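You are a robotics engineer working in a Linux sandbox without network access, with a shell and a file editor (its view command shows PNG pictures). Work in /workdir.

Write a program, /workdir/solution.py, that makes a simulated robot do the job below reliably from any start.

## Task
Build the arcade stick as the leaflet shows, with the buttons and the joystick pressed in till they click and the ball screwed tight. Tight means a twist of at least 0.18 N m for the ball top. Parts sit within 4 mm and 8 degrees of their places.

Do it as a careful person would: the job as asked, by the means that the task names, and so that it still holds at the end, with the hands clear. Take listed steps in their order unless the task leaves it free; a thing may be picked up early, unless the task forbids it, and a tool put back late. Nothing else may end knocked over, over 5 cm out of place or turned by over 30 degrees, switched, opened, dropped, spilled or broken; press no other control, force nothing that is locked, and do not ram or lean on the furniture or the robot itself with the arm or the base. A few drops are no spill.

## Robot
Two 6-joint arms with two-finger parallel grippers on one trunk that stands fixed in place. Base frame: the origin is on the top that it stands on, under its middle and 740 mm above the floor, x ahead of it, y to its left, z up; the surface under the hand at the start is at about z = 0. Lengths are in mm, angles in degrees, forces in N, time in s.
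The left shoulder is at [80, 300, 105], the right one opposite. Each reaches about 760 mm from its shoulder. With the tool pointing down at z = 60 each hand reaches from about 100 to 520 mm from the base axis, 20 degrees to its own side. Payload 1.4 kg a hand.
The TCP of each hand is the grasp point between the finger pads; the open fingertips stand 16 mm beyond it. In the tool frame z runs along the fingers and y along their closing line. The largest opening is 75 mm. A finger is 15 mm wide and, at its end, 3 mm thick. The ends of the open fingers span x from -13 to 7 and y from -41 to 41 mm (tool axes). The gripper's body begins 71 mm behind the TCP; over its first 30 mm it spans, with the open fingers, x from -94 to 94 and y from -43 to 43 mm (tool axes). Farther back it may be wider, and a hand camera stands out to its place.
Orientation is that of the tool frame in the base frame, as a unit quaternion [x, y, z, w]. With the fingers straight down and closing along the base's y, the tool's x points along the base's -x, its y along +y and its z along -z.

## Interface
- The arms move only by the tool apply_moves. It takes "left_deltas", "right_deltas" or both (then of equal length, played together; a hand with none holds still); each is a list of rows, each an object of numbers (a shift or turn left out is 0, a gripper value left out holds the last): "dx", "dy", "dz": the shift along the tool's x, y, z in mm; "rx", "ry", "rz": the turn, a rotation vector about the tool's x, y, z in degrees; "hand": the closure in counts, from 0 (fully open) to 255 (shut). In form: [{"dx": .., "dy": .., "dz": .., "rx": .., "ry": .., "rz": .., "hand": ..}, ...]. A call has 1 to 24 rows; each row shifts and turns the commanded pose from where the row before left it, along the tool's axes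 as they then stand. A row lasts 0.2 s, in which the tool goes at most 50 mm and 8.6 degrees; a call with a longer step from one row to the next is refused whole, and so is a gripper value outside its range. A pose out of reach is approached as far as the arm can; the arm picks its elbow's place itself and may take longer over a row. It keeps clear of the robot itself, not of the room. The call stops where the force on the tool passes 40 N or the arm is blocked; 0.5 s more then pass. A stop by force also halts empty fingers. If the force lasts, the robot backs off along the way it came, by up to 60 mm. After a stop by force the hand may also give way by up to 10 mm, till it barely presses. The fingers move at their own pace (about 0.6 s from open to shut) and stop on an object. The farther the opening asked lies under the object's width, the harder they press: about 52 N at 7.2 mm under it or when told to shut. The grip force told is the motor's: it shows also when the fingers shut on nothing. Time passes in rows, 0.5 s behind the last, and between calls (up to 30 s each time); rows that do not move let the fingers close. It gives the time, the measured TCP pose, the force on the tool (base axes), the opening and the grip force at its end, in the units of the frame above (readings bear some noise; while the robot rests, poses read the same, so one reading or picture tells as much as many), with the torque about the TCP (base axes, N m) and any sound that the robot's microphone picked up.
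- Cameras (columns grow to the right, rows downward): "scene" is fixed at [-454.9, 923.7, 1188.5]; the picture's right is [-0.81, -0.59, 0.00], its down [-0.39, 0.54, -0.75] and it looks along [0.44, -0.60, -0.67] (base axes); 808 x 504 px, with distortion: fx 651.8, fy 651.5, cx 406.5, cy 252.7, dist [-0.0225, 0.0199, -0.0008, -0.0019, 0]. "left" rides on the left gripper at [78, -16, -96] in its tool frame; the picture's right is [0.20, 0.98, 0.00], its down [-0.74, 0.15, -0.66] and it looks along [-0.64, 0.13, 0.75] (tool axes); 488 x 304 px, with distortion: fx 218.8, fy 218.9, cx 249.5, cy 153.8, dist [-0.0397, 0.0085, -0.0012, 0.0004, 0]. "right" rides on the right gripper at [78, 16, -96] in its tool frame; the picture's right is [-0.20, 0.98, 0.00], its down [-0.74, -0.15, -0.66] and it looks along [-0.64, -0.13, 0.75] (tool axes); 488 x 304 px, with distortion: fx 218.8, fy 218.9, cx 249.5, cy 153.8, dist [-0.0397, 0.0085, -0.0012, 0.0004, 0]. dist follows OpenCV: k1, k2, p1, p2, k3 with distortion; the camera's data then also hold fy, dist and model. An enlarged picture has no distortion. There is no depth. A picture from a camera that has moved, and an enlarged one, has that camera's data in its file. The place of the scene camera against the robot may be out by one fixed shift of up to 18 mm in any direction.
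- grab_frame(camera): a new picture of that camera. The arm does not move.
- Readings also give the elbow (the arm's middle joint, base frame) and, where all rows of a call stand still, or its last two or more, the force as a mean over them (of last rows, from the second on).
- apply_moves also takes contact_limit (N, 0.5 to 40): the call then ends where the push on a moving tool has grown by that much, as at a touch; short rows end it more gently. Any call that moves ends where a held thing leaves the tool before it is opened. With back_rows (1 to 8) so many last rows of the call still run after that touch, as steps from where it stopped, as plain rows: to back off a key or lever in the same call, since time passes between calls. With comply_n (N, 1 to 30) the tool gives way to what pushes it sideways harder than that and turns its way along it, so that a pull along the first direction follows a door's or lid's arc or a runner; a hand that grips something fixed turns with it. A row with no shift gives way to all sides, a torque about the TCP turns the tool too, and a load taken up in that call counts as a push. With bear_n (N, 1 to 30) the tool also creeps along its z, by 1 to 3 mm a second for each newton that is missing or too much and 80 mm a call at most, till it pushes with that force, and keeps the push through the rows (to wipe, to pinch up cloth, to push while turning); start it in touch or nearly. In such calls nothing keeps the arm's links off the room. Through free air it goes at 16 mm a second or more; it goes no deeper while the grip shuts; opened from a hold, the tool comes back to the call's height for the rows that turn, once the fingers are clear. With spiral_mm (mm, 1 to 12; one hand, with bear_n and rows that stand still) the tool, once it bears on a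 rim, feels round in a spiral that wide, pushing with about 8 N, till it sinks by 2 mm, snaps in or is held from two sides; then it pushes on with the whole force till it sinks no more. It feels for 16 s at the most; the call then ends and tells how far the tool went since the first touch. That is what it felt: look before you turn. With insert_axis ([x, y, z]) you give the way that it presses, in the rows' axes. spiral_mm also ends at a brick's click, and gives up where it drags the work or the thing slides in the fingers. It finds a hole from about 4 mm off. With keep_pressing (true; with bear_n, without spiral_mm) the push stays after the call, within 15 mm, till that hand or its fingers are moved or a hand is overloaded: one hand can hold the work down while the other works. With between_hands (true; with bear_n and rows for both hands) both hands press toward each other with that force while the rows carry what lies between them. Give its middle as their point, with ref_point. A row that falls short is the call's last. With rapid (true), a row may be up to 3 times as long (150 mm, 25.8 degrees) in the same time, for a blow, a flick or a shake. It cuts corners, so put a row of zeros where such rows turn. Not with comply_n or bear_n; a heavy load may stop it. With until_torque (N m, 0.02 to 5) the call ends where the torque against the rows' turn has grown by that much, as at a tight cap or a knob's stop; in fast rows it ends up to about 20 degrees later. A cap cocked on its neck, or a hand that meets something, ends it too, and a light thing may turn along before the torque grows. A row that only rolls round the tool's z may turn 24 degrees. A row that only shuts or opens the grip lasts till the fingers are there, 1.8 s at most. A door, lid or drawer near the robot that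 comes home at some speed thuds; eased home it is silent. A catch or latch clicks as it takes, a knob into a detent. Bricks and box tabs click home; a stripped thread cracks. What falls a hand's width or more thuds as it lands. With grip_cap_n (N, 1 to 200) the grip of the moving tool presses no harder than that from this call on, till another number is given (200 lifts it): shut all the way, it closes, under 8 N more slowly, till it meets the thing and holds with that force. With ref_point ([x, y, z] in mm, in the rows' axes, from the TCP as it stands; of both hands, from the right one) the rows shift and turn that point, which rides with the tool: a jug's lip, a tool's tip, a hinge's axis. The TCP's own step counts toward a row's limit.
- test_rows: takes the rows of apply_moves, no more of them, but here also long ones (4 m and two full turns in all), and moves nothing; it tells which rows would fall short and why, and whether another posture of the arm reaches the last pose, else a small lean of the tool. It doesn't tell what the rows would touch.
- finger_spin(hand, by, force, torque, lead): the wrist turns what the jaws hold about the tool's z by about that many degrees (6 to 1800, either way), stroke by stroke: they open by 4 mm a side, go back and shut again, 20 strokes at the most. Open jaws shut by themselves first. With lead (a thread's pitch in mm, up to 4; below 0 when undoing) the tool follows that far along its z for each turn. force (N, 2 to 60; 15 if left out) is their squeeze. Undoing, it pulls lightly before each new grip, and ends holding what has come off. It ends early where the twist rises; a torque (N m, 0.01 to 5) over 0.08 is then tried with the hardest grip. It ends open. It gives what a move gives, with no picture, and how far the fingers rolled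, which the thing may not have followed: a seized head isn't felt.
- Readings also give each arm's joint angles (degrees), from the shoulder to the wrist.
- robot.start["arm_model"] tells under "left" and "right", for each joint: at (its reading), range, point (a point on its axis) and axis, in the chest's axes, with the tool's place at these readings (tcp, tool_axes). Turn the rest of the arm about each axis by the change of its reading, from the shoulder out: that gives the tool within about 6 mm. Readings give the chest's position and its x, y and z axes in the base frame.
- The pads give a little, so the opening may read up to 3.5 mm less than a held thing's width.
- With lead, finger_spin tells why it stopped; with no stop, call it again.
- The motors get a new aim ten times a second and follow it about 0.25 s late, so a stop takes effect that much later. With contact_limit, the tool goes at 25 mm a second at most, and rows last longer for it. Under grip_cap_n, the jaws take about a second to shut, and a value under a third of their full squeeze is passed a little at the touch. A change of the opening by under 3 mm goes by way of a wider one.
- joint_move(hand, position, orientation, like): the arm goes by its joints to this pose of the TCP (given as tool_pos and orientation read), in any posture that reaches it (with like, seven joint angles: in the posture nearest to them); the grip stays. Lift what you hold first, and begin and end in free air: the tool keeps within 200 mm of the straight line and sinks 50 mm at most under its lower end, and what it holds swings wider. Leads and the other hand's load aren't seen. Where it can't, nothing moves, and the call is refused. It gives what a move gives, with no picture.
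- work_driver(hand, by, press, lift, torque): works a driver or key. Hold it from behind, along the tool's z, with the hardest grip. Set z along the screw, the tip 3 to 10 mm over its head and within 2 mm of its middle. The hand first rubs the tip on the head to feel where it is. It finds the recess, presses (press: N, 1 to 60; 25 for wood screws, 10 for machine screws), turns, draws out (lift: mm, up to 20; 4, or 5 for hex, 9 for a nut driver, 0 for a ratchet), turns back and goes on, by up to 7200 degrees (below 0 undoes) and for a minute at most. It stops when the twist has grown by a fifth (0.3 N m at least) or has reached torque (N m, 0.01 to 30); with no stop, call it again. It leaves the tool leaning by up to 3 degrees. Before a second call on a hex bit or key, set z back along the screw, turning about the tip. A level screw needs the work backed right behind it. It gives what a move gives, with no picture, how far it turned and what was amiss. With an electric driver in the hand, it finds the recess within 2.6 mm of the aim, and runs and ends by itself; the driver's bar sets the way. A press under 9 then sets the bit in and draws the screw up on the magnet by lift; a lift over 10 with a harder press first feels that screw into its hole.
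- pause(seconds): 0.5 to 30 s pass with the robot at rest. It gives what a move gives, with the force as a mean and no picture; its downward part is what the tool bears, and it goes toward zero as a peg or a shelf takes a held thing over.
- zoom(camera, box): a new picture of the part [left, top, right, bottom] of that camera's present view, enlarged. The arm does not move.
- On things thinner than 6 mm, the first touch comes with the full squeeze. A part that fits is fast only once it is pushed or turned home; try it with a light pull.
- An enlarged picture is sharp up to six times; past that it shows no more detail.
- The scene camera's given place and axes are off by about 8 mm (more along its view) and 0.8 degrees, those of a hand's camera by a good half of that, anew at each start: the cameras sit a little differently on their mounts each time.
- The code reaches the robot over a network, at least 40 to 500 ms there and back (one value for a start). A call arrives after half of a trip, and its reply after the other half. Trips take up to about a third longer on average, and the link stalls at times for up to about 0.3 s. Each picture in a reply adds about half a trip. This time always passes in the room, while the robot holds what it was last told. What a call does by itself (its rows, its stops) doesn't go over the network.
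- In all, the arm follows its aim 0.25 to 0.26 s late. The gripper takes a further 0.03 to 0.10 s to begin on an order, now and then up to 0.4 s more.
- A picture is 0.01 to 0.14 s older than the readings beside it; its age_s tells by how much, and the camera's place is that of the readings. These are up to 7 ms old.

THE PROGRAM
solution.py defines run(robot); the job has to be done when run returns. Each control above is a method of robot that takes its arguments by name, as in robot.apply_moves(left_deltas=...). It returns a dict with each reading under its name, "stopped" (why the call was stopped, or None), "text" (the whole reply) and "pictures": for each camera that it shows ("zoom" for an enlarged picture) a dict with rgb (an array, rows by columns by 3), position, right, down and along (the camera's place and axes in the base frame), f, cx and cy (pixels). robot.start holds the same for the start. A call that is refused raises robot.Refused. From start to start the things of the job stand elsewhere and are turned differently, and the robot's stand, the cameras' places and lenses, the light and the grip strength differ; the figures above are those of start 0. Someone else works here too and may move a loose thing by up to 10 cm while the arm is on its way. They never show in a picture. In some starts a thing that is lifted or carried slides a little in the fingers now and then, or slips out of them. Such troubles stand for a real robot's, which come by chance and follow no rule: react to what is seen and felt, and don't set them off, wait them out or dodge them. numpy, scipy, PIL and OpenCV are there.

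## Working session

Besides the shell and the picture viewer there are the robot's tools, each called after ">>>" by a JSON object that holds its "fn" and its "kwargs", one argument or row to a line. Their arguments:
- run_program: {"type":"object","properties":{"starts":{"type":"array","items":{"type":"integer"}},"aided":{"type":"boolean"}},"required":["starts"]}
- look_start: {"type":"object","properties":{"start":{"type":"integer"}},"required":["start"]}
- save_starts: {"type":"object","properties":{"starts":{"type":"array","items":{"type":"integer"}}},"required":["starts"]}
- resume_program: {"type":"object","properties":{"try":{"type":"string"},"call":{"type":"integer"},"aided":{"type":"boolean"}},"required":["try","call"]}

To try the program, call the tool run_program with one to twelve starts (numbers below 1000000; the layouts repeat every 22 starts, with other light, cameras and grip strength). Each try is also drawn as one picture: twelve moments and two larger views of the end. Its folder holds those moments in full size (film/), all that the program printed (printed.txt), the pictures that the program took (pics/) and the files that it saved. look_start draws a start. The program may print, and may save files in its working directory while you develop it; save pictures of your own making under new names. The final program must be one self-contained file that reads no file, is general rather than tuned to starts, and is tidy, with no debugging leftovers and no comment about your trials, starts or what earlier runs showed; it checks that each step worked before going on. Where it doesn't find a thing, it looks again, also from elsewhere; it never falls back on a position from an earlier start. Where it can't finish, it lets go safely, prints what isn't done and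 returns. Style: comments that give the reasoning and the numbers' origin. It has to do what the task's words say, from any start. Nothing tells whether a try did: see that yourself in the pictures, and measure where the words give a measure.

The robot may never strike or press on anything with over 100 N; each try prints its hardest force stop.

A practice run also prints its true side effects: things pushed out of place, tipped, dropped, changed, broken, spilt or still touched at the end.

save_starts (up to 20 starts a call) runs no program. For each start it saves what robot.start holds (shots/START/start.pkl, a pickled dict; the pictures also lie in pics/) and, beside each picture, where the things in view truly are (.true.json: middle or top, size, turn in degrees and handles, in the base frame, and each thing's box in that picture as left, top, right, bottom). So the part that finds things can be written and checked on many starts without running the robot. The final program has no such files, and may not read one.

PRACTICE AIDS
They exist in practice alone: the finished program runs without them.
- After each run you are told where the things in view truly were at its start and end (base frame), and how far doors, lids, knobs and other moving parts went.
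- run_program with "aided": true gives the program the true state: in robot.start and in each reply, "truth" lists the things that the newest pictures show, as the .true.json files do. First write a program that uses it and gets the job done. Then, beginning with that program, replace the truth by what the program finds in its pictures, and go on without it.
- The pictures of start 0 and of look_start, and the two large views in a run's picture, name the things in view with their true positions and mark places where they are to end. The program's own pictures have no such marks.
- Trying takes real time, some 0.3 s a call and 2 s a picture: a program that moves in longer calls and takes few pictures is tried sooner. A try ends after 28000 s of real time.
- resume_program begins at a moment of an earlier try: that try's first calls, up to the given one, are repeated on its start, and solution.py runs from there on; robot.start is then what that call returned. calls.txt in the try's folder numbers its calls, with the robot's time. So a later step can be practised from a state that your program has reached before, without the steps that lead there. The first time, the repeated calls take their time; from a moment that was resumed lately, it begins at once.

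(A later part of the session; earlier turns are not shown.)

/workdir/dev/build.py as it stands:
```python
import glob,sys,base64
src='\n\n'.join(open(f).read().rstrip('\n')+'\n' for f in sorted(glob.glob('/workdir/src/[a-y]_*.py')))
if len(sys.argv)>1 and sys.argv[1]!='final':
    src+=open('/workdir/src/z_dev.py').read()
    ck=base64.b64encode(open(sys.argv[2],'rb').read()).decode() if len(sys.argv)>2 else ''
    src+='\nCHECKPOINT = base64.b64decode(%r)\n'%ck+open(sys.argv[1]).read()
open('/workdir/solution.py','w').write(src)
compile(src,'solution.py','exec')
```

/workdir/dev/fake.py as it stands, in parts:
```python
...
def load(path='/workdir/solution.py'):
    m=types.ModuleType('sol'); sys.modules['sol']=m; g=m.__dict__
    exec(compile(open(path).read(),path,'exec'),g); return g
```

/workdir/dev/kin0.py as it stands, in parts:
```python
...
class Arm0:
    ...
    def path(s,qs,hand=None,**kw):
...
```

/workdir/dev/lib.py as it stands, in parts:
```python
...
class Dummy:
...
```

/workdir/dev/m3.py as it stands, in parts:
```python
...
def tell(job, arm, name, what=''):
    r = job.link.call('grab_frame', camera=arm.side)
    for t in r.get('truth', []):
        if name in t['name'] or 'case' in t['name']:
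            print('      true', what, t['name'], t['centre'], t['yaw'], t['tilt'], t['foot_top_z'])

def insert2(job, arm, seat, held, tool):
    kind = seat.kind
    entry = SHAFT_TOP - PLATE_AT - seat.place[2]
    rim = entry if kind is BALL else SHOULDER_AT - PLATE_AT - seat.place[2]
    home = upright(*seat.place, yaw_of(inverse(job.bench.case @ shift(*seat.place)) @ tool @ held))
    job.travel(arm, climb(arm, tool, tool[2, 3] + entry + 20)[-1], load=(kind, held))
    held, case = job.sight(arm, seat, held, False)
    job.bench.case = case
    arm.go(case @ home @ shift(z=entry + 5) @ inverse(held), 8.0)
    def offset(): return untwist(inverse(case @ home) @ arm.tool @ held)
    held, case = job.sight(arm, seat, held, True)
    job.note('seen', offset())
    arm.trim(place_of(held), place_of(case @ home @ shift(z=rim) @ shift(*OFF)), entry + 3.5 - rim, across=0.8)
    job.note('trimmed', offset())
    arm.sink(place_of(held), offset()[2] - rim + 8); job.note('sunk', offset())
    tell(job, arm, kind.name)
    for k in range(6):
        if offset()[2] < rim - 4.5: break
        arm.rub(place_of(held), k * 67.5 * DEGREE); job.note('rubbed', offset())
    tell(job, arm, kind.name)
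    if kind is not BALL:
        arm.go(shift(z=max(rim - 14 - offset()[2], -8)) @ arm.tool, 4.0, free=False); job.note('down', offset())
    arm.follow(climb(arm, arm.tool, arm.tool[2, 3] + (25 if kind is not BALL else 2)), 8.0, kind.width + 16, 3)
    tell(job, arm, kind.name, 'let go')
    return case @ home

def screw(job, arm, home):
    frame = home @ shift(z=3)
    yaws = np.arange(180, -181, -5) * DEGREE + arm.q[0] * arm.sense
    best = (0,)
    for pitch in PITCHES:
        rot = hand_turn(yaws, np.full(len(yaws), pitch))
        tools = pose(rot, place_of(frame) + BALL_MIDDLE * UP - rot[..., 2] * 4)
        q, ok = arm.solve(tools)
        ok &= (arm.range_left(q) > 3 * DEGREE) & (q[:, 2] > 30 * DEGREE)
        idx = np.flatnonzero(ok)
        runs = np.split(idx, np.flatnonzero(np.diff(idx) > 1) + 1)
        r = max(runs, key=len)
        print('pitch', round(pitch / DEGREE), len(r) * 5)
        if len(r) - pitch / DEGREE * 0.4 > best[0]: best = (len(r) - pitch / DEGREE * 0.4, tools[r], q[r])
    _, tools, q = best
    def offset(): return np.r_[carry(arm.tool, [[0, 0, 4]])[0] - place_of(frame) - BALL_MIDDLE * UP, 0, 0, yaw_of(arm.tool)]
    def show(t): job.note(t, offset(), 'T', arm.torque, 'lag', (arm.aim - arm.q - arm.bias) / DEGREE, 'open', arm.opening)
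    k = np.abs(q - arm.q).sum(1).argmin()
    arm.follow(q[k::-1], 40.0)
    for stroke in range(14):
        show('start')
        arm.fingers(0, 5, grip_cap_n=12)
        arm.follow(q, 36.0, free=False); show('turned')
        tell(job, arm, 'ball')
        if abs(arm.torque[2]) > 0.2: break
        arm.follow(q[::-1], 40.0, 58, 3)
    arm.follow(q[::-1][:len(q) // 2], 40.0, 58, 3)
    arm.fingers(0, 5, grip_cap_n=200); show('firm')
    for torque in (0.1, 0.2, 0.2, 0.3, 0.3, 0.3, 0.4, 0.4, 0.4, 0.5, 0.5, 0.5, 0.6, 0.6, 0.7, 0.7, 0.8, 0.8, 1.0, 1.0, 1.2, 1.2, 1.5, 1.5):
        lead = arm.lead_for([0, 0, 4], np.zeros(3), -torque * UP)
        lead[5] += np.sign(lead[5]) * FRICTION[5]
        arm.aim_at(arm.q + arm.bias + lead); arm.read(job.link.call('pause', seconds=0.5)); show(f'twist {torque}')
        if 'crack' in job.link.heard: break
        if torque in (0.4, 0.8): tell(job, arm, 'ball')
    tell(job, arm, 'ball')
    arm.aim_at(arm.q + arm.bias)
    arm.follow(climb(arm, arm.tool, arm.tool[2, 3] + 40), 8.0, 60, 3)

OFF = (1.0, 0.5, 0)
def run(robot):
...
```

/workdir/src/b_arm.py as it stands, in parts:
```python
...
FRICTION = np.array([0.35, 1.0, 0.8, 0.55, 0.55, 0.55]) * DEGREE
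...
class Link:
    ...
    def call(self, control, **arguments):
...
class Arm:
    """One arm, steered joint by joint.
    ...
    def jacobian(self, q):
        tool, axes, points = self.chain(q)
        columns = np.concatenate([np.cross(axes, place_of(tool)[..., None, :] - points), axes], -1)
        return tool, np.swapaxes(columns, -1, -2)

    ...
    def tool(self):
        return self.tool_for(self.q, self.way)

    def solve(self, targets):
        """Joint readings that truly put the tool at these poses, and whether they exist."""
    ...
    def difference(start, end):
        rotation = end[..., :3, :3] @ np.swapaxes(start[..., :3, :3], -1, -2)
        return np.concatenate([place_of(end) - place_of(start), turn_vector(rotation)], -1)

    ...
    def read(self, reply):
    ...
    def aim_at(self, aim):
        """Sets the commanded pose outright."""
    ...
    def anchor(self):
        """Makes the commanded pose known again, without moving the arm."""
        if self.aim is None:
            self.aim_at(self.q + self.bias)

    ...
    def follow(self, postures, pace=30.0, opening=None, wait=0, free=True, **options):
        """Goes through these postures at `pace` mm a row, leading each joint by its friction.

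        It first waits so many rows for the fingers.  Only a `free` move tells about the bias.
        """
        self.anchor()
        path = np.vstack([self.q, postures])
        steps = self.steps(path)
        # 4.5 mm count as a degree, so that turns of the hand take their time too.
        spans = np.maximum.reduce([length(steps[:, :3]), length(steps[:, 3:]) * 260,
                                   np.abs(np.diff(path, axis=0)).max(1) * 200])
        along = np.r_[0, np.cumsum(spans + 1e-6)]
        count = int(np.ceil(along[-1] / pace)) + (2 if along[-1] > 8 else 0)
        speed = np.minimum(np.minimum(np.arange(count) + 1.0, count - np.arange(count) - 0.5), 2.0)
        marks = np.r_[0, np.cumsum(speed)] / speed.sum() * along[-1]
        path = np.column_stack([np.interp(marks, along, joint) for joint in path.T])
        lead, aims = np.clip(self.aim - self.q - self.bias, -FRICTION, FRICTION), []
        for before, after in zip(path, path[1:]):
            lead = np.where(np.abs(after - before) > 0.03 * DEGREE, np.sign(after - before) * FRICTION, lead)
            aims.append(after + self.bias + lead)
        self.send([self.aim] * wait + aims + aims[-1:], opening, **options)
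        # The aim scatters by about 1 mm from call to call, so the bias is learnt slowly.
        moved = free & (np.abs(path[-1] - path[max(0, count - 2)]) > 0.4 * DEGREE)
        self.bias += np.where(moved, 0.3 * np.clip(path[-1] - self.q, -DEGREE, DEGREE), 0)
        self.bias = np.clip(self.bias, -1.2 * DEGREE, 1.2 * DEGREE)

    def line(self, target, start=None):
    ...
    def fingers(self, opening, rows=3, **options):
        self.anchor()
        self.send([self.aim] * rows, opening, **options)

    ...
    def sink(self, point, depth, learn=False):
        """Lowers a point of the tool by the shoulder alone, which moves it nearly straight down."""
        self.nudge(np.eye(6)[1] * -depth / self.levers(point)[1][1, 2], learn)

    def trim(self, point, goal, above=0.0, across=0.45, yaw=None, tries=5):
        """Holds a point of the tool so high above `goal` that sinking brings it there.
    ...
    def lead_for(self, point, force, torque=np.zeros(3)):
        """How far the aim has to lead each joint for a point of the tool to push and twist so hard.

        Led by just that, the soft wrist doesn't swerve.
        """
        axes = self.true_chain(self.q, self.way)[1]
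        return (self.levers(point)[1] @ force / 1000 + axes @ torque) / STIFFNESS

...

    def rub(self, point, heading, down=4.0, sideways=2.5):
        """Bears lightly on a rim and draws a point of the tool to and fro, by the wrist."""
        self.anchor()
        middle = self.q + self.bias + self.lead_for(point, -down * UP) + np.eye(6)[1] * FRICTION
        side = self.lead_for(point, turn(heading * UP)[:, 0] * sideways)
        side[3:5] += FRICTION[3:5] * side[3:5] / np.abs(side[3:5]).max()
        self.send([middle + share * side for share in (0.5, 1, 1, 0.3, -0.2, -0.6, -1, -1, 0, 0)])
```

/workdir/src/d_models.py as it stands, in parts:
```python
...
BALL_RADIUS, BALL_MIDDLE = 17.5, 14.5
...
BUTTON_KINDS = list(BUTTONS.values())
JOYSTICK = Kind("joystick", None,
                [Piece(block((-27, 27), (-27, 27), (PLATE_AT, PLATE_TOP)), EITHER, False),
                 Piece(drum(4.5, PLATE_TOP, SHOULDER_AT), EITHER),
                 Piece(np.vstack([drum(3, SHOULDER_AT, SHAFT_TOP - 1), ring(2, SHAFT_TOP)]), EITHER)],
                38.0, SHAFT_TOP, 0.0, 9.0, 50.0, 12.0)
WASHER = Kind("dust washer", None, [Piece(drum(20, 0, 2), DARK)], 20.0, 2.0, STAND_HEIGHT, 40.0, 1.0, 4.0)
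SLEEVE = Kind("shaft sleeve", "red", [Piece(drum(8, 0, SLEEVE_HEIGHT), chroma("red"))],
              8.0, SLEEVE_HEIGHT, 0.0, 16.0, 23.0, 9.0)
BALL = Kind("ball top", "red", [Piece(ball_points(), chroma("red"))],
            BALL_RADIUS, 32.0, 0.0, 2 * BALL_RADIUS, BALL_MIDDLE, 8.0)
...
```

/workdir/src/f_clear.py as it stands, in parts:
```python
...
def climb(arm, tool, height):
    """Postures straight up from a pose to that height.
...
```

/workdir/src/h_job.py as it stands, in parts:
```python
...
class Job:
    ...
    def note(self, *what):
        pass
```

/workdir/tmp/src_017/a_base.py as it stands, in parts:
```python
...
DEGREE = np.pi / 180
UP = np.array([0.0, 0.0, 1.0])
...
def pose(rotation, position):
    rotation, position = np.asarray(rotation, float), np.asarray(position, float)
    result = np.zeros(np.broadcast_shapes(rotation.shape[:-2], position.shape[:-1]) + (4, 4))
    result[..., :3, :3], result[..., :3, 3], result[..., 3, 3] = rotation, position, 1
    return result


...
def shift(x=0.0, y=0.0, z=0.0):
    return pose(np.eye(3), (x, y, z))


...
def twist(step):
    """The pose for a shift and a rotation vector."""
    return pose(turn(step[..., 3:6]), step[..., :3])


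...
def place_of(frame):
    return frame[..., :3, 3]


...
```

View /workdir/runs/018_start1/film.png

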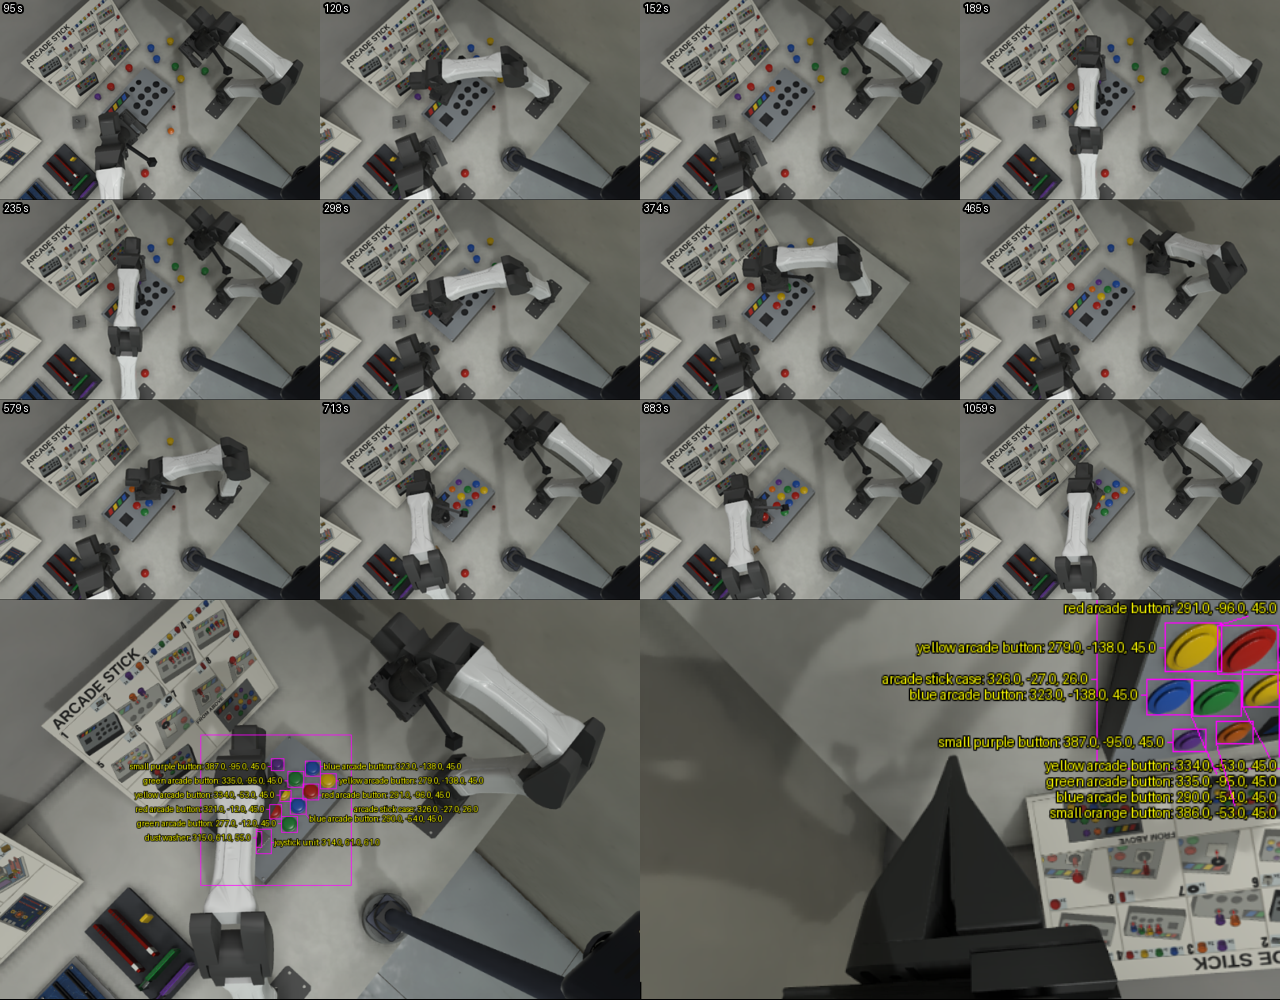

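```bash
cd /workdir; cat > tmp/x.py <<'E'
exec(open('dev/lib.py').read())
s,calls=pickle.load(open('runs/018_start1/log.pkl','rb'))
st=pickle.load(open('shots/1/start.pkl','rb'))
a=Arm(Dummy(st),'left')
cmd=None;q=None
def ik(T,q):
    for _ in range(20):
        t,J=a.jacobian(q); q=q+np.linalg.solve(J,a.difference(t,T))
    return q
for i,(n,k,r) in enumerate(calls):
    if n in('zoom','grab_frame'): continue
    a.read(r)
    if n=='joint_move': cmd=pose(Rotation.from_quat(k['orientation']).as_matrix(),k['position'])
    if cmd is None: continue
    if n=='apply_moves':
        for w in k['left_deltas']: cmd=cmd@twist(np.array([w['dx'],w['dy'],w['dz'],w['rx']*DEGREE,w['ry']*DEGREE,w['rz']*DEGREE]))
    if i>52 and (n!='apply_moves' or len(k['left_deltas'])!=24):
        print(387+i,n[:5],len(k.get('left_deltas',[])),(ik(cmd,a.q)-a.q)/DEGREE,a.q/DEGREE,a.opening,r['left_grasp_force'])
E
python3 tmp/x.py
```

```text
440 pause 0 [ 0.03  0.91 -0.25 -0.57 -0.36 -0.1 ] [41.94 21.55 78.28 74.73 87.03 -3.85] 32.2 56.2
441 joint 0 [-0.18  1.19 -0.35 -0.01  0.11 -0.29] [42.01 23.34 78.31 74.72 87.11 -3.72] 32.2 55.5
442 pause 0 [-0.18  1.18 -0.35  0.    0.11 -0.29] [42.01 23.35 78.32 74.71 87.11 -3.72] 32.2 55.5
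445 apply 5 [-0.08 -1.26 -1.41  0.78  0.62 -0.17] [41.9  23.49 78.09 74.97 87.27 -3.83] 51.1 0.1
447 apply 18 [ 0.19 -1.37  0.98 -0.66 -0.35  0.74] [ 35.57  13.1   93.6   73.78  87.23 111.62] 51.1 0.0
448 apply 5 [ 0.22 -1.35  0.74 -0.91 -0.09  0.49] [ 35.53  13.08  93.84  74.03  86.97 111.88] 32.6 13.1
450 apply 9 [-0.31 -1.49  0.85 -0.66  0.55 -1.23] [  48.76   14.21   92.3    74.11   87.32 -109.  ] 32.6 13.0
454 apply 10 [ 0.38 -1.24  0.81 -0.58 -0.22  0.7 ] [ 35.37  12.89  93.94  73.7   87.1  111.77] 57.6 0.0
455 apply 5 [ 0.3  -1.26  0.75 -0.8  -0.09  0.49] [ 35.46  12.91  94.01  73.92  86.97 111.98] 32.9 12.7
457 apply 9 [-0.4  -1.28  0.67 -0.52  0.53 -0.9 ] [  48.85   13.98   92.55   73.96   87.33 -109.28] 32.8 12.3
461 apply 10 [ 0.37 -1.58  1.21 -0.85 -0.23  1.01] [ 35.39  13.21  93.61  73.98  87.11 111.52] 57.8 0.1
462 apply 5 [ 0.35 -1.23  0.73 -0.69 -0.07  0.62] [ 35.41  12.86  94.09  73.81  86.95 111.91] 33.4 13.0
464 apply 9 [-0.4  -1.    0.29  0.02  0.61 -0.72] [  48.85   13.58   93.11   73.43   87.26 -109.32] 33.2 13.5
468 apply 10 [ 0.51 -1.26  0.86 -0.56 -0.22  1.25] [ 35.24  12.78  94.14  73.68  87.1  111.41] 58.2 0.0
469 apply 5 [ 0.48 -1.27  0.73 -0.69 -0.09  0.93] [ 35.27  12.78  94.26  73.81  86.96 111.73] 33.5 12.5
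471 apply 9 [-0.41 -0.81  0.01  0.25  0.83 -0.49] [  48.86   13.4    93.39   73.19   87.04 -109.38] 33.5 13.4
475 apply 10 [ 0.76 -1.06  0.45 -0.32  0.51  1.55] [ 35.    12.59  94.56  73.45  87.47 111.28] 57.5 0.1
476 apply 5 [ 0.69 -0.96  0.21 -0.31  0.49  1.31] [ 35.06  12.49  94.8   73.43  87.49 111.52] 33.4 13.4
478 apply 9 [-0.16 -1.02  0.29 -0.27  1.03 -0.23] [  48.62   13.68   93.     73.71   85.74 -109.43] 33.4 12.5
482 apply 10 [ 0.97 -1.02  0.52 -0.33  0.48  2.02] [ 34.78  12.62  94.38  73.45  87.5  111.02] 58.3 0.1
483 apply 5 [ 0.69 -0.85  0.29 -0.55  0.47  1.45] [ 35.06  12.45  94.6   73.68  87.51 111.59] 33.4 10.8
485 apply 9 [-0.26 -0.99  0.43 -0.43  1.07 -0.47] [  48.71   13.72   92.81   73.88   85.7  -108.9 ] 33.1 9.9
489 apply 10 [ 1.02 -0.94  0.46 -0.28  0.49  1.92] [ 34.73  12.6   94.38  73.4   87.49 111.4 ] 58.0 0.0
490 apply 5 [ 0.81 -0.91  0.41 -0.81  0.56  1.54] [ 34.94  12.57  94.43  73.93  87.42 111.78] 32.8 9.4
492 apply 9 [-0.16 -0.88  0.5  -0.55  1.19 -0.1 ] [  48.61   13.68   92.68   73.99   85.58 -109.11] 32.8 9.2
496 apply 10 [ 1.11 -1.25  0.96 -0.57  0.49  2.51] [ 34.64  12.98  93.82  73.7   87.49 110.99] 57.7 0.0
497 apply 5 [ 0.88 -0.82  0.57 -1.    0.69  1.99] [ 34.88  12.55  94.21  74.12  87.29 111.51] 33.0 12.2
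499 apply 9 [-0.1  -0.74  0.51 -0.48  1.27  0.17] [  48.55   13.49   92.78   73.92   85.5  -109.15] 33.1 12.5
503 apply 10 [ 1.19 -1.37  1.28 -0.79  0.49  2.32] [ 34.57  13.06  93.61  73.91  87.49 111.4 ] 58.1 0.0
504 apply 5 [ 0.96 -1.22  0.88 -1.27  0.67  1.97] [ 34.79  12.91  94.01  74.4   87.31 111.75] 33.4 12.3
506 apply 9 [-0.02 -1.    0.79 -0.64  1.54  0.47] [  48.47   13.68   92.67   74.09   85.22 -109.45] 33.4 11.0
510 apply 10 [ 1.18 -1.37  1.37 -0.71  0.56  2.35] [ 34.57  12.98  93.69  73.83  87.42 111.37] 58.3 0.1
511 apply 5 [ 0.91 -1.3   1.1  -1.25  0.69  1.94] [ 34.84  12.92  93.96  74.38  87.28 111.78] 33.5 10.8
```

```bash
cd /workdir; python3 - <<'E'
s=open('src/b_arm.py').read()
s=s.replace('''        It first waits so many rows for the fingers.  Only a `free` move tells about the bias.
''','''        It first waits so many rows for the fingers.  A move that isn't `free` may be held back.
''')
s=s.replace('''        # The aim scatters by about 1 mm from call to call, so the bias is learnt slowly.
        moved = free & (np.abs(path[-1] - path[max(0, count - 2)]) > 0.4 * DEGREE)
        self.bias += np.where(moved, 0.3 * np.clip(path[-1] - self.q, -DEGREE, DEGREE), 0)
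        self.bias = np.clip(self.bias, -1.2 * DEGREE, 1.2 * DEGREE)
''','''        # Each row adds a little scatter to the robot's own aim; where the joints end tells of it.
        moved = free & (np.abs(path[-1] - path[max(0, count - 2)]) > 0.4 * DEGREE)
        self.aim = self.aim - np.where(moved, 0.5 * np.clip(path[-1] - self.q, -DEGREE, DEGREE), 0)
''')
i=s.index('    def rub(self')
s=s[:i]+'''    def wring(self, torque):
        """Twists clockwise about the upright, as hard as that and so by two or three degrees at most."""
        lead = self.lead_for(np.zeros(3), np.zeros(3), -torque * UP)
        lead[5] += np.sign(lead[5]) * FRICTION[5]
        self.aim_at(self.q + self.bias + lead)
        self.read(self.link.call("pause", seconds=0.5))
'''
open('src/b_arm.py','w').write(s)
s=open('dev/m3.py').read()
a=s.index("    arm.sink(place_of(held), offset()[2] - rim + 8)"); b=s.index("    arm.follow(climb(arm, arm.tool, arm.tool[2, 3] + (25")
s=s[:a]+'''    arm.sink(place_of(held), offset()[2] - rim + (8 if kind is BALL else 1)); job.note('sunk', offset())
    tell(job, arm, kind.name)
'''+s[b:]
a=s.index("    for stroke in range(14):"); b=s.index("    tell(job, arm, 'ball')\n    arm.aim_at(arm.q + arm.bias)")
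s=s[:a]+'''    for stroke in range(14):
        arm.aim_at(arm.aim); arm.trim([0, 0, 4], place_of(frame) + BALL_MIDDLE * UP, across=0.9)
        show('start')
        arm.fingers(0, 4, grip_cap_n=15)
        try: arm.follow(q, 38.0, free=False, until_torque=0.12); show('turned')
        except Setback as e:
            arm.anchor(); show('stopped'); tell(job, arm, 'ball')
            if stroke > 7: break
        k = np.abs(q - arm.q).sum(1).argmin()
        arm.follow(q[k::-1], 38.0, 62, 2)
    k = np.abs(q - arm.q).sum(1).argmin()
    arm.follow(q[k:max(k - 8, 0):-1] if k > 1 else q[:2], 38.0, 62, 2)
    arm.aim_at(arm.aim); arm.trim([0, 0, 4], place_of(frame) + BALL_MIDDLE * UP, across=0.9)
    arm.fingers(0, 5, grip_cap_n=200); show('firm')
    for torque in (0.1, 0.2, 0.2, 0.3, 0.3, 0.3, 0.4, 0.4, 0.4, 0.5, 0.5, 0.5, 0.6, 0.6, 0.7, 0.7, 0.8, 0.8, 1.0, 1.0, 1.2, 1.2, 1.5, 1.5):
        arm.wring(torque); show(f'twist {torque}')
        if 'crack' in job.link.heard: break
        if torque in (0.4, 0.8, 1.2): tell(job, arm, 'ball')
'''+s[b:]
s=s.replace("frame = home @ shift(z=3)","frame = home @ shift(z=2)").replace("OFF = (1.0, 0.5, 0)","OFF = (-1.0, 0.8, 0)")
s=s.replace("if name in t['name'] or 'case' in t['name']:","if name in t['name'] or ('case' in t['name'] and name == 'ball'):").replace("        print('pitch', round(pitch / DEGREE), len(r) * 5)\n","")
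open('dev/m3.py','w').write(s)
E
python3 dev/build.py dev/m3.py runs/017_start1/ck_0386_seat.bin
```

```text
(no output)
```

>>> {"fn": "resume_program", "kwargs": {
  "try": "017_start1",
  "call": 386,
  "aided": true
}}

```text
start 1: the program ran to its end; ended at 1277 s after 233 calls; force stops 0; side effects: none; picture: runs/019_start1/film.png
truly, at the start (base frame, mm): arcade stick case middle [325.0, -27.0, 26.0], turned -89.0 degrees; dust washer middle [271.0, 185.0, 15.0], turned -100.0 degrees; shaft sleeve middle [202.0, -115.0, 16.0], turned -12.0 degrees; joystick unit middle [464.0, 199.0, 37.0], turned -131.0 degrees; ball top middle [113.0, 170.0, 16.0], turned 3.0 degrees; red arcade button middle [477.0, -5.0, 15.0], turned -49.0 degrees; yellow arcade button middle [264.0, -240.0, 15.0], turned 35.0 degrees; green arcade button middle [323.0, -270.0, 15.0], turned 97.0 degrees; blue arcade button middle [471.0, -268.0, 15.0], turned 3.0 degrees; green arcade button middle [206.0, -342.0, 15.0], turned -6.0 degrees; blue arcade button middle [413.0, -243.0, 15.0], turned 156.0 degrees; red arcade button middle [479.0, -126.0, 15.0], turned 96.0 degrees; yellow arcade button middle [426.0, -356.0, 15.0], turned -169.0 degrees; small orange button middle [145.0, -28.0, 15.0], turned 26.0 degrees; small purple button middle [488.0, 67.0, 15.0], turned -170.0 degrees; boot stick middle [367.0, 319.0, 29.0], turned -90.0 degrees
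truly, at the end (base frame, mm): arcade stick case middle [325.0, -27.0, 26.0], turned -89.0 degrees; dust washer middle [314.0, 62.0, 55.0], turned -58.0 degrees; shaft sleeve middle [315.0, 61.0, 72.0], turned 123.0 degrees; joystick unit middle [314.0, 61.0, 61.0], turned -179.0 degrees; ball top middle [310.0, 210.0, 17.0], turned 86.0 degrees; red arcade button middle [291.0, -96.0, 45.0], turned -45.0 degrees; yellow arcade button middle [334.0, -53.0, 45.0], turned 90.0 degrees; green arcade button middle [335.0, -95.0, 45.0], turned 136.0 degrees; blue arcade button middle [290.0, -54.0, 45.0], turned -13.0 degrees; green arcade button middle [277.0, -12.0, 45.0], turned 15.0 degrees; blue arcade button middle [323.0, -138.0, 45.0], turned -149.0 degrees; red arcade button middle [321.0, -12.0, 45.0], turned 91.0 degrees; yellow arcade button middle [279.0, -138.0, 45.0], turned -134.0 degrees; small orange button middle [386.0, -53.0, 45.0], turned 61.0 degrees; small purple button middle [387.0, -95.0, 45.0], turned 166.0 degrees; boot stick middle [367.0, 319.0, 29.0], turned -90.0 degrees
 [ 1.47  0.07 -0.01]
1242.9 [592] twist 0.6 [  -0.94    0.12    0.51    0.      0.   -128.7 ] T [0.06 0.25 0.05] lag [ 0.41 -0.   -0.    0.46 -0.19 -1.13] open 4.6 F [ 1.32 -0.15  0.04]
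1245.5 [594] twist 0.7 [  -0.9     0.25    0.44    0.      0.   -132.16] T [0.07 0.26 0.09] lag [ 0.44 -0.02  0.01  0.55 -0.31 -1.1 ] open 4.6 F [ 0.97 -0.47  0.04]
1248.0 [596] twist 0.7 [  -0.7     0.43    0.49    0.      0.   -135.25] T [0.08 0.26 0.04] lag [ 0.48 -0.01  0.02  0.48 -0.32 -1.45] open 4.7 F [ 1.39  0.01 -0.02]
1250.5 [598] twist 0.8 [  -0.7     0.76    0.59    0.      0.   -139.02] T [0.15 0.29 0.15] lag [ 0.55  0.04 -0.02  0.58 -0.29 -1.34] open 4.7 F [ 1.67 -0.65  0.02]
      true  arcade stick case [325.0, -27.0, 26.0] -89.0 0 [0.0, 52.0]
      true  ball top [310.0, 210.0, 17.0] 86.0 87 [-3.0, 38.0]
1253.7 [601] twist 0.8 [  -0.39    0.97    0.6     0.      0.   -142.48] T [0.16 0.22 0.14] lag [ 0.51 -0.    0.01  0.56 -0.37 -1.65] open 4.6 F [ 1.33 -0.72  0.  ]
      true  arcade stick case [325.0, -27.0, 26.0] -89.0 0 [0.0, 52.0]
      true  ball top [310.0, 210.0, 17.0] 86.0 87 [-3.0, 38.0]
1256.9 [604] twist 1.0 [  -0.29    1.19    0.55    0.      0.   -147.28] T [0.21 0.23 0.14] lag [ 0.61 -0.05  0.05  0.68 -0.49 -1.52] open 4.7 F [ 1.77 -0.03  0.2 ]
1259.4 [606] twist 1.0 [   0.03    1.13    0.45    0.      0.   -152.17] T [0.15 0.21 0.1 ] lag [ 0.57 -0.02  0.01  0.79 -0.54 -1.44] open 4.8 F [ 1.15 -0.76 -0.35]
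1262.0 [608] twist 1.2 [   0.16    1.16    0.45    0.      0.   -158.71] T [0.23 0.23 0.06] lag [ 0.58 -0.03  0.07  0.88 -0.76 -1.03] open 4.8 F [ 1.06 -0.39  0.03]
      true  arcade stick case [325.0, -27.0, 26.0] -89.0 0 [0.0, 52.0]
      true  ball top [310.0, 210.0, 17.0] 86.0 87 [-3.0, 38.0]
1265.1 [611] twist 1.2 [   0.45    1.15    0.56    0.      0.   -164.91] T [0.19 0.2  0.11] lag [ 0.55  0.01  0.06  0.81 -0.88 -1.38] open 4.9 F [ 1.13 -0.33 -0.25]
      true  arcade stick case [325.0, -27.0, 26.0] -89.0 0 [0.0, 52.0]
      true  ball top [310.0, 210.0, 17.0] 86.0 87 [-3.0, 38.0]
1268.3 [614] twist 1.5 [   0.63    0.98    0.56    0.      0.   -172.92] T [0.25 0.18 0.18] lag [ 0.66 -0.01  0.04  0.97 -1.   -1.37] open 4.9 F [ 0.74 -0.56  0.14]
1270.9 [616] twist 1.5 [  0.92   0.82   0.63   0.     0.   178.68] T [0.28 0.11 0.11] lag [ 0.49  0.01  0.08  0.85 -1.32 -1.1 ] open 4.9 F [ 1.57 -0.89  0.39]
      true  arcade stick case [325.0, -27.0, 26.0] -89.0 0 [0.0, 52.0]
      true  ball top [310.0, 210.0, 17.0] 86.0 87 [-3.0, 38.0]
```

```bash
cd /workdir; cut -c1-170 runs/019_start1/printed.txt | grep -v support | sed 's/   */ /g' | head -90
```

```text
--- dust washer left
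 703.3 [394] seen [-0.48 1.14 46.44 0.83 0.01 0.07] F [ 3.3 -0.8 1.5]
 703.3 [394] trimmed [-0.48 1.14 46.44 0.83 0.01 0.07] F [ 3.3 -0.8 1.5]
 706.5 [396] sunk [-2.23 0.99 32.01 -0.17 2.48 0.06] F [-2.01 1.16 -0.9 ]
 true dust washer [314.0, 61.0, 89.0] -58.0 2 [87.0, 91.0]
 true let go dust washer [314.0, 62.0, 55.0] -58.0 0 [54.0, 56.0]
--- shaft sleeve left
 740.0 [413] seen [ 0.22 0.96 45.37 0.56 -1.52 -0.05] F [ 2.5 -2.8 1.7]
 743.2 [415] trimmed [-0.4 0.95 45.08 0.59 -1.44 -0.13] F [-0.38 0.36 -0.46]
 745.8 [417] sunk [ 0.03 0.91 30.17 1.33 -3.92 -0.08] F [-0.93 0.26 1.6 ]
 true shaft sleeve [313.0, 61.0, 103.0] 124.0 3 [87.0, 119.0]
 true let go shaft sleeve [314.0, 61.0, 72.0] 125.0 0 [56.0, 87.0]
--- ball top left
 765.7 [428] seen [ 1.04 0.68 15.96 -0.13 0.34 0.15] F [ 2.5 -1.4 1.9]
 774.1 [434] trimmed [-1.23 1.27 13.14 0.05 1.38 0.22] F [-1.16 1.04 -0.34]
 776.7 [436] sunk [-1.35 1.45 8.52 0.25 2.22 0.21] F [-2.41 2.22 3.06]
 true ball top [313.0, 64.0, 113.0] -29.0 2 [97.0, 130.0]
 [438] apply_moves: heard: thud
 true let go ball top [310.0, 210.0, 17.0] 86.0 87 [-3.0, 38.0]
 788.4 [443] start [ 0.86 -0.08 -0.9 0. 0. -102.16] T [-0.01 0.01 -0.02] lag [ 0.02 -1. 0.01 -0.02 0.01 0.01] open 51.2 F [ 1.5 -0.81 -0.5 ]
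 803.8 [446] turned [ 1.99 0.56 0.31 0. 0. 23.47] T [-0.05 0.02 0.05] lag [-0.17 -1.32 1.29 -0.81 0.56 -0.72] open 4.8 F [ 0.9 -1.3 1. ]
 816.8 [451] start [ 0.3 0.39 -0.53 0. 0. -102.11] T [-0.02 -0.05 -0.01] lag [ 0.03 -0.06 0.02 0.55 0.03 0.02] open 61.9 F [ 0.23 -0.03 -0.35]
 833.2 [454] turned [ 1.81 0.59 -0.4 0. 0. 23.73] T [-0.02 0.01 0.01] lag [-0.19 -1.21 1. -0.49 0.04 -1.01] open 4.8 F [ 1. -1.6 1.4]
 846.2 [459] start [ 1.04 0.26 0.16 0. 0. -101.94] T [ 0.02 -0.03 -0.03] lag [ 0.1 0.01 -0.04 0.55 -0.05 0.1 ] open 61.8 F [ 0.82 -0.3 -0.05]
 863.0 [462] turned [ 1.74 0.53 0.35 0. 0. 23.39] T [-0.05 0.04 0.01] lag [-0.23 -1.01 0.9 -0.44 0.45 -0.7 ] open 4.8 F [ 1.9 -2.3 0.9]
 876.1 [467] start [ 0.09 -0.19 -0.56 0. 0. -101.96] T [-0.03 0.03 0.03] lag [ 0.1 -0.01 0. 0.55 0.55 0.03] open 62.2 F [ 0.16 -0.18 -0.29]
 890.5 [470] turned [ 1.94 0.62 -0.21 0. 0. 23.86] T [-0.02 0.04 0.03] lag [-0.15 -1.24 1.07 -0.53 -0.5 -1.09] open 4.8 F [ 2.2 -1.6 0.1]
 901.1 [473] start [ 0.54 -0.08 -0.5 0. 0. -102.26] T [0.01 0.07 0.02] lag [ 0.46 -1.18 0.99 -0.82 0.35 0.64] open 61.6 F [ 2.4 -1.2 0.9]
 917.3 [476] turned [ 1.7 0.44 -0.55 0. 0. 23.72] T [-0.01 -0.01 -0.02] lag [-0.11 -0.97 0.67 -0.13 -0.35 -0.92] open 4.9 F [ 1.7 -1.8 0.7]
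 927.7 [479] start [ 0.74 0.44 -0.41 0. 0. -102.17] T [-0.03 0.01 -0.02] lag [ 0.55 -1.13 0.94 -0.76 0.35 0.65] open 61.6 F [ 2.1 -1.6 -0.1]
 944.6 [482] turned [ 1.48 0.35 -0.47 0. 0. 23.74] T [0. 0. 0.05] lag [-0.18 -1.06 0.81 -0.29 -0.45 -1.01] open 4.9 F [ 2. -1.8 1.6]
 960.2 [489] start [ 0.61 -0.16 0.01 0. 0. -101.91] T [-0.01 -0.09 -0.01] lag [ 0.05 0.03 0.01 -0.03 -0.55 0.08] open 62.3 F [-0.11 -0.25 -0.23]
 975.8 [492] turned [ 2.09 0.49 0.34 0. 0. 23.26] T [0.06 0.02 0.06] lag [-0.16 -1.1 1.01 -0.52 0.46 -0.5 ] open 4.8 F [ 2.3 -2.1 0.2]
 988.7 [497] start [ 0.88 -0.17 -0.31 0. 0. -101.91] T [-0.02 0. 0. ] lag [ 0.09 -0.08 0.03 -0.03 0.55 0.03] open 62.4 F [-0.1 0.22 -0.47]
1005.4 [500] turned [ 2. 0.6 -0.06 0. 0. 23.26] T [-0.04 0. 0.06] lag [-0.26 -1.12 0.91 -0.45 0.25 -0.6 ] open 4.8 F [ 0.3 -1.8 1.2]
1018.4 [505] start [ 0.3 0.25 -0.23 0. 0. -102.12] T [-0.05 0. -0.01] lag [ 0.06 -0.13 0.11 -0.07 0.55 0.02] open 62.4 F [ 0.03 0.12 -0.25]
1035.2 [508] turned [ 2.21 0.73 0.16 0. 0. 23.64] T [-0.02 0.02 0.06] lag [-0.19 -1.27 1.17 -0.65 0.36 -0.9 ] open 4.8 F [ 2.2 -1.2 1.1]
1048.2 [513] start [ 0.14 -0.91 -0.24 0. 0. -102.11] T [-0.03 0.01 0.01] lag [ 0.05 -0.04 0.02 -0.04 0.55 0.02] open 62.2 F [-0.24 0.15 -0.09]
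1064.3 [516] turned [ 1.93 0.74 0.03 0. 0. 23.61] T [-0.02 0.05 0.04] lag [-0.23 -1.14 0.97 -0.49 0.33 -0.92] open 4.8 F [ 1.2 -2.6 1.4]
1077.3 [521] start [ 0.5 0.1 -0. 0. 0. -101.89] T [-0.03 0.02 -0.01] lag [ 0.02 -0.03 0.03 -0.05 0.55 0. ] open 62.2 F [-0.08 0.12 -0.28]
1093.9 [524] turned [ 2.34 1.1 0.16 0. 0. 24. ] T [-0.02 0. 0.05] lag [-0.1 -1.05 0.9 -0.35 0.46 -1.19] open 4.8 F [ 1.9 -2.2 0.5]
1107.2 [529] start [ 0.29 -0.51 0.45 0. 0. -101.88] T [-0.02 0.01 -0.01] lag [ 0.12 -0. -0.01 -0.02 0.55 0.01] open 62.4 F [-0.28 -0.09 -0.5 ]
1123.6 [532] turned [ 1.96 0.56 0.63 0. 0. 23.55] T [-0.02 0. 0.02] lag [-0.23 -1.11 1.08 -0.58 0.36 -0.86] open 4.8 F [ 1.6 -1.6 2.2]
1136.5 [537] start [ 0.29 -0.26 -0.41 0. 0. -102.09] T [-0.03 -0.02 0.03] lag [ 0.14 0.01 -0.03 0.55 0.55 0.08] open 62.4 F [ 0.22 -0.2 -0.47]
1152.6 [540] turned [ 2.1 0.86 -0.14 0. 0. 23.66] T [-0.05 0.01 0.04] lag [-0.05 -1.16 1.01 -0.52 -0.42 -0.78] open 4.8 F [ 2.6 -2.2 0.8]
1168.5 [547] start [ 0.52 0.11 -0.32 0. 0. -102.26] T [ 0.03 -0.04 -0.02] lag [ 0.12 -0.02 0.04 -0.04 -0.55 0.05] open 62.3 F [-0.34 0.04 0.07]
1182.9 [550] turned [ 2.3 0.94 0.38 0. 0. 23.51] T [-0.01 -0.02 0. ] lag [-0.2 -1. 0.85 -0.36 0.25 -0.8 ] open 4.8 F [ 0.9 -1.8 0.8]
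1205.3 [561] firm [ 0.2 0.92 0.53 0. 0. -107.16] T [ 0.01 -0.01 0.02] lag [ 0.03 -0. 0.04 0.39 -0.1 0.01] open 4.4 F [-0.04 -0.11 -0.2 ]
1207.8 [563] twist 0.1 [ 0.33 0.9 0.6 0. 0. -107.35] T [0. 0.01 0.13] lag [ 0.13 0.02 -0.01 0.08 0.02 -0.91] open 4.4 F [ 0.07 -0.7 -0.05]
1210.4 [565] twist 0.2 [ 0.07 0.88 0.53 0. 0. -108.22] T [0. 0.05 0.07] lag [ 0.04 -0.01 0. 0.11 -0.11 -0.86] open 4.4 F [ 0.62 -0.81 0.27]
1213.0 [567] twist 0.2 [ 0.04 0.98 0.58 0. 0. -109.03] T [0. 0.07 0.13] lag [ 0.24 0.01 -0.01 0.14 -0.02 -0.85] open 4.6 F [ 0.51 -0.7 0.28]
1215.5 [569] twist 0.3 [ -0.17 0.75 0.5 0. 0. -110.13] T [0.02 0.16 0.12] lag [ 0.06 0. -0.02 0.18 -0.11 -1.23] open 4.3 F [ 0.84 -0.48 0.2 ]
1218.1 [571] twist 0.3 [ -0.31 0.75 0.58 0. 0. -111.08] T [0.01 0.15 0.17] lag [ 0.26 -0.01 0.02 0.1 -0.02 -1.3 ] open 4.3 F [ 0.94 -0.47 -0.06]
1220.6 [573] twist 0.3 [ -0.31 0.51 0.37 0. 0. -111.93] T [0.04 0.19 0.13] lag [ 0.1 -0.03 -0.02 0.17 -0.11 -1.47] open 4.3 F [ 0.96 -0.53 -0.02]
1223.2 [575] twist 0.4 [ -0.39 0.32 0.41 0. 0. -113.11] T [0. 0.17 0.12] lag [ 0.3 0.03 -0.05 0.22 -0.04 -1.66] open 4.3 F [ 1.43 -0.37 0.5 ]
 true arcade stick case [325.0, -27.0, 26.0] -89.0 0 [0.0, 52.0]
 true ball top [310.0, 210.0, 17.0] 86.0 87 [-3.0, 38.0]
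1226.4 [578] twist 0.4 [ -0.62 0.29 0.45 0. 0. -114.64] T [0. 0.19 0.12] lag [ 0.3 -0.05 0.06 0.15 -0.07 -1.31] open 4.4 F [ 1.13 0.05 -0.02]
 true arcade stick case [325.0, -27.0, 26.0] -89.0 0 [0.0, 52.0]
 true ball top [310.0, 210.0, 17.0] 86.0 87 [-3.0, 38.0]
1229.5 [581] twist 0.4 [ -0.59 0.34 0.44 0. 0. -116.14] T [0.01 0.24 0.1 ] lag [ 0.28 0.01 -0.01 0.24 -0.16 -1.35] open 4.4 F [ 1.1 -0.39 -0.04]
 true arcade stick case [325.0, -27.0, 26.0] -89.0 0 [0.0, 52.0]
 true ball top [310.0, 210.0, 17.0] 86.0 87 [-3.0, 38.0]
1232.7 [584] twist 0.5 [ -0.76 0.33 0.38 0. 0. -118.23] T [0.01 0.18 0.16] lag [ 0.38 -0.02 -0. 0.3 -0.11 -1.31] open 4.6 F [ 0.46 -0.07 0.32]
1235.2 [586] twist 0.5 [ -0.78 0.28 0.44 0. 0. -120.61] T [0.03 0.2 0.12] lag [ 0.35 -0.04 0.05 0.34 -0.17 -1.03] open 4.6 F [ 0.93 0.19 -0.1 ]
1237.8 [588] twist 0.5 [ -0.74 0.17 0.52 0. 0. -122.94] T [0.06 0.2 0.06] lag [ 0.35 0.04 -0.03 0.43 -0.15 -1.09] open 4.6 F [0.88 0.09 0.05]
1240.4 [590] twist 0.6 [ -0.87 0.12 0.51 0. 0. -125.84] T [0.05 0.25 0.09] lag [ 0.43 -0.02 0. 0.45 -0.14 -1.08] open 4.6 F [ 1.47 0.07 -0.01]
1242.9 [592] twist 0.6 [ -0.94 0.12 0.51 0. 0. -128.7 ] T [0.06 0.25 0.05] lag [ 0.41 -0. -0. 0.46 -0.19 -1.13] open 4.6 F [ 1.32 -0.15 0.04]
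1245.5 [594] twist 0.7 [ -0.9 0.25 0.44 0. 0. -132.16] T [0.07 0.26 0.09] lag [ 0.44 -0.02 0.01 0.55 -0.31 -1.1 ] open 4.6 F [ 0.97 -0.47 0.04]
1248.0 [596] twist 0.7 [ -0.7 0.43 0.49 0. 0. -135.25] T [0.08 0.26 0.04] lag [ 0.48 -0.01 0.02 0.48 -0.32 -1.45] open 4.7 F [ 1.39 0.01 -0.02]
1250.5 [598] twist 0.8 [ -0.7 0.76 0.59 0. 0. -139.02] T [0.15 0.29 0.15] lag [ 0.55 0.04 -0.02 0.58 -0.29 -1.34] open 4.7 F [ 1.67 -0.65 0.02]
 true arcade stick case [325.0, -27.0, 26.0] -89.0 0 [0.0, 52.0]
 true ball top [310.0, 210.0, 17.0] 86.0 87 [-3.0, 38.0]
1253.7 [601] twist 0.8 [ -0.39 0.97 0.6 0. 0. -142.48] T [0.16 0.22 0.14] lag [ 0.51 -0. 0.01 0.56 -0.37 -1.65] open 4.6 F [ 1.33 -0.72 0. ]
 true arcade stick case [325.0, -27.0, 26.0] -89.0 0 [0.0, 52.0]
 true ball top [310.0, 210.0, 17.0] 86.0 87 [-3.0, 38.0]
1256.9 [604] twist 1.0 [ -0.29 1.19 0.55 0. 0. -147.28] T [0.21 0.23 0.14] lag [ 0.61 -0.05 0.05 0.68 -0.49 -1.52] open 4.7 F [ 1.77 -0.03 0.2 ]
1259.4 [606] twist 1.0 [ 0.03 1.13 0.45 0. 0. -152.17] T [0.15 0.21 0.1 ] lag [ 0.57 -0.02 0.01 0.79 -0.54 -1.44] open 4.8 F [ 1.15 -0.76 -0.35]
1262.0 [608] twist 1.2 [ 0.16 1.16 0.45 0. 0. -158.71] T [0.23 0.23 0.06] lag [ 0.58 -0.03 0.07 0.88 -0.76 -1.03] open 4.8 F [ 1.06 -0.39 0.03]
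 true arcade stick case [325.0, -27.0, 26.0] -89.0 0 [0.0, 52.0]
 true ball top [310.0, 210.0, 17.0] 86.0 87 [-3.0, 38.0]
1265.1 [611] twist 1.2 [ 0.45 1.15 0.56 0. 0. -164.91] T [0.19 0.2 0.11] lag [ 0.55 0.01 0.06 0.81 -0.88 -1.38] open 4.9 F [ 1.13 -0.33 -0.25]
 true arcade stick case [325.0, -27.0, 26.0] -89.0 0 [0.0, 52.0]
 true ball top [310.0, 210.0, 17.0] 86.0 87 [-3.0, 38.0]
1268.3 [614] twist 1.5 [ 0.63 0.98 0.56 0. 0. -172.92] T [0.25 0.18 0.18] lag [ 0.66 -0.01 0.04 0.97 -1. -1.37] open 4.9 F [ 0.74 -0.56 0.14]
1270.9 [616] twist 1.5 [ 0.92 0.82 0.63 0. 0. 178.68] T [0.28 0.11 0.11] lag [ 0.49 0.01 0.08 0.85 -1.32 -1.1 ] open 4.9 F [ 1.57 -0.89 0.39]
 true arcade stick case [325.0, -27.0, 26.0] -89.0 0 [0.0, 52.0]
 true ball top [310.0, 210.0, 17.0] 86.0 87 [-3.0, 38.0]
```

```bash
cd /workdir; cat > dev/views.py <<'E'
"""Calibrated views from the old survey logs, with the truth moved into the calibrated frame."""
exec(open('/workdir/dev/lib.py').read())
import os
TRUTH=pickle.load(open('/workdir/tmp/truth.pkl','rb'))
KINDS={k.name:k for k in BUTTON_KINDS+[JOYSTICK,WASHER,SLEEVE,BALL]}
def kind_of(t): return KINDS.get(t['name'].replace('arcade ','').replace('small ','').replace(' unit',''))
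def load_old(start):
    log=pickle.load(open(f'/workdir/runs/007_start{start}/log.pkl','rb'))
    return log
E
python3 - <<'E'
import pickle
log=pickle.load(open('/workdir/runs/007_start1/log.pkl','rb'))
print(type(log),len(log)); 
def d(x,n=0):
    if isinstance(x,(list,tuple)) and n<3: return [len(x)]+[d(y,n+1) for y in x[:3]]
    if isinstance(x,dict): return list(x)[:30]
    return str(x)[:40]
print(d(log))
E
cat dev/e4.py | head -40; ls tmp
```

```text
<class 'tuple'> 2
[2, ['stopped', 'text', 'time_s', 'left_tool_pos', 'left_orientation', 'left_force', 'left_torque', 'left_opening', 'left_grasp_force', 'left_joint angles', 'left_elbow', 'right_tool_pos', 'right_orientation', 'right_force', 'right_torque', 'right_opening', 'right_grasp_force', 'right_joint angles', 'right_elbow', 'chest position', 'chest axes', 'truth', 'pictures', 'arm_model'], [120, [4, 'joint_move', ['hand', 'position', 'orientation'], ['stopped', 'text', 'time_s', 'left_tool_pos', 'left_orientation', 'left_force', 'left_torque', 'left_opening', 'left_grasp_force', 'left_joint angles', 'left_elbow', 'right_tool_pos', 'right_orientation', 'right_force', 'right_torque', 'right_opening', 'right_grasp_force', 'right_joint angles', 'right_elbow', 'chest position', 'chest axes', 'truth', 'pictures']], [4, 'apply_moves', ['right_deltas'], ['stopped', 'text', 'time_s', 'left_tool_pos', 'left_orientation', 'left_force', 'left_torque', 'left_opening', 'left_grasp_force', 'left_joint angles', 'left_elbow', 'right_tool_pos', 'right_orientation', 'right_force', 'right_torque', 'right_opening', 'right_grasp_force', 'right_joint angles', 'right_elbow', "right joints allow a turn about the tool's z of", 'chest position', 'chest axes', 'truth', 'pictures']], [4, 'grab_frame', ['camera'], ['stopped', 'text', 'taken',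 'truth', 'pictures']]]]
class Arm1(Arm0):
    def __init__(s,robot,side):
        Arm0.__init__(s,robot,side); w=np.radians([.3,1,1,.65,.65,.9]); s.hi=w.copy(); s.lo=-w; s.sync(s.k.q0.copy()); s.ff=s.qc-s.q
    def read(s,r):
        Arm0.read(s,r); q=s.q
        _,J=s.k.fk(q,True); F=s.k.fk(q)
        e=np.r_[s.T[:3,3]-F[:3,3],logrot(s.T[:3,:3]@F[:3,:3].T)]; W=np.r_[[1/.03]*3,[1/6e-4]*3]
        A=np.vstack([J*W[:,None],np.eye(6)/5e-4]); s.q=q+np.linalg.lstsq(A,np.r_[e*W,np.zeros(6)],rcond=None)[0]
        return r
    def go(s,goal,n,dwell=1,dead=0.02):
        q0=s.q.copy(); d=goal-q0; mv=np.abs(d)>np.radians(dead)
        ff=np.where(mv,np.where(d>0,s.hi,s.lo),s.qc-q0); g=np.where(mv,goal,q0)
        t=(1-np.cos(np.pi*np.arange(1,n+1)/n))/2
        s.path([q0+(g-q0)*x+ff for x in t]+[g+ff]*dwell)
        err=(s.qc-s.q)-ff; big=np.abs(d)>np.radians(2)
        s.hi+=np.where(mv&((d>0)|big),err,0); s.lo+=np.where(mv&((d<0)|big),err,0)
def run(robot):
    np.set_printoptions(precision=2,suppress=True,linewidth=220)
    robot=Log(robot); rng=np.random.default_rng(2); out=[]
    try:
        a=Arm1(robot,'right'); home=a.k.q0.copy()
        for P,yaw in(([330,-140,90],30),):
            g=a.k.ik(pose(tool(yaw),P),home); a.go(g,8); amp=np.radians([.8,2,2,1.3,1,1.3])
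            for t in list(np.arange(0,-1.01,-.1))+list(np.arange(-1,1.01,.05))+list(np.arange(1,-1.01,-.05)):
                a.path([g+amp*t]); out.append((0,a.qc-g,a.q-g))
            for rep in range(8):
                for sg in (1,-1):
                    e=amp*rng.uniform(-.15,.15,6); b=g+e-sg*amp*1.5; f=g+e+sg*amp*.5
                    a.path([b,b,(b+f)/2,f,f]); out.append((sg,a.qc-g,a.q-g))
            for k in (1,-1):
                print(np.degrees([o[1]-o[2] for o in out if o[0]==k]))
    finally: pickle.dump(out,open('out.pkl','wb'))
a.png
a1.py
a2.py
a3.py
a4.py
a5.py
a6.py
a7.py
a8.py
a9.py
all.py
b.png
cal1.pkl
cal10.pkl
cal15.pkl
casem.py
d1.py
f.pkl
k1.py
lay.png
lay.py
m.py
m1.py
mont.py
nudges.pkl
q.py
r.py
ref.png
scenes0.png
scenes1.png
scenes2.png
scenes3.png
scenes4.png
src_017
t1.py
t2.py
t3.py
t4.py
truth.pkl
x.py
```

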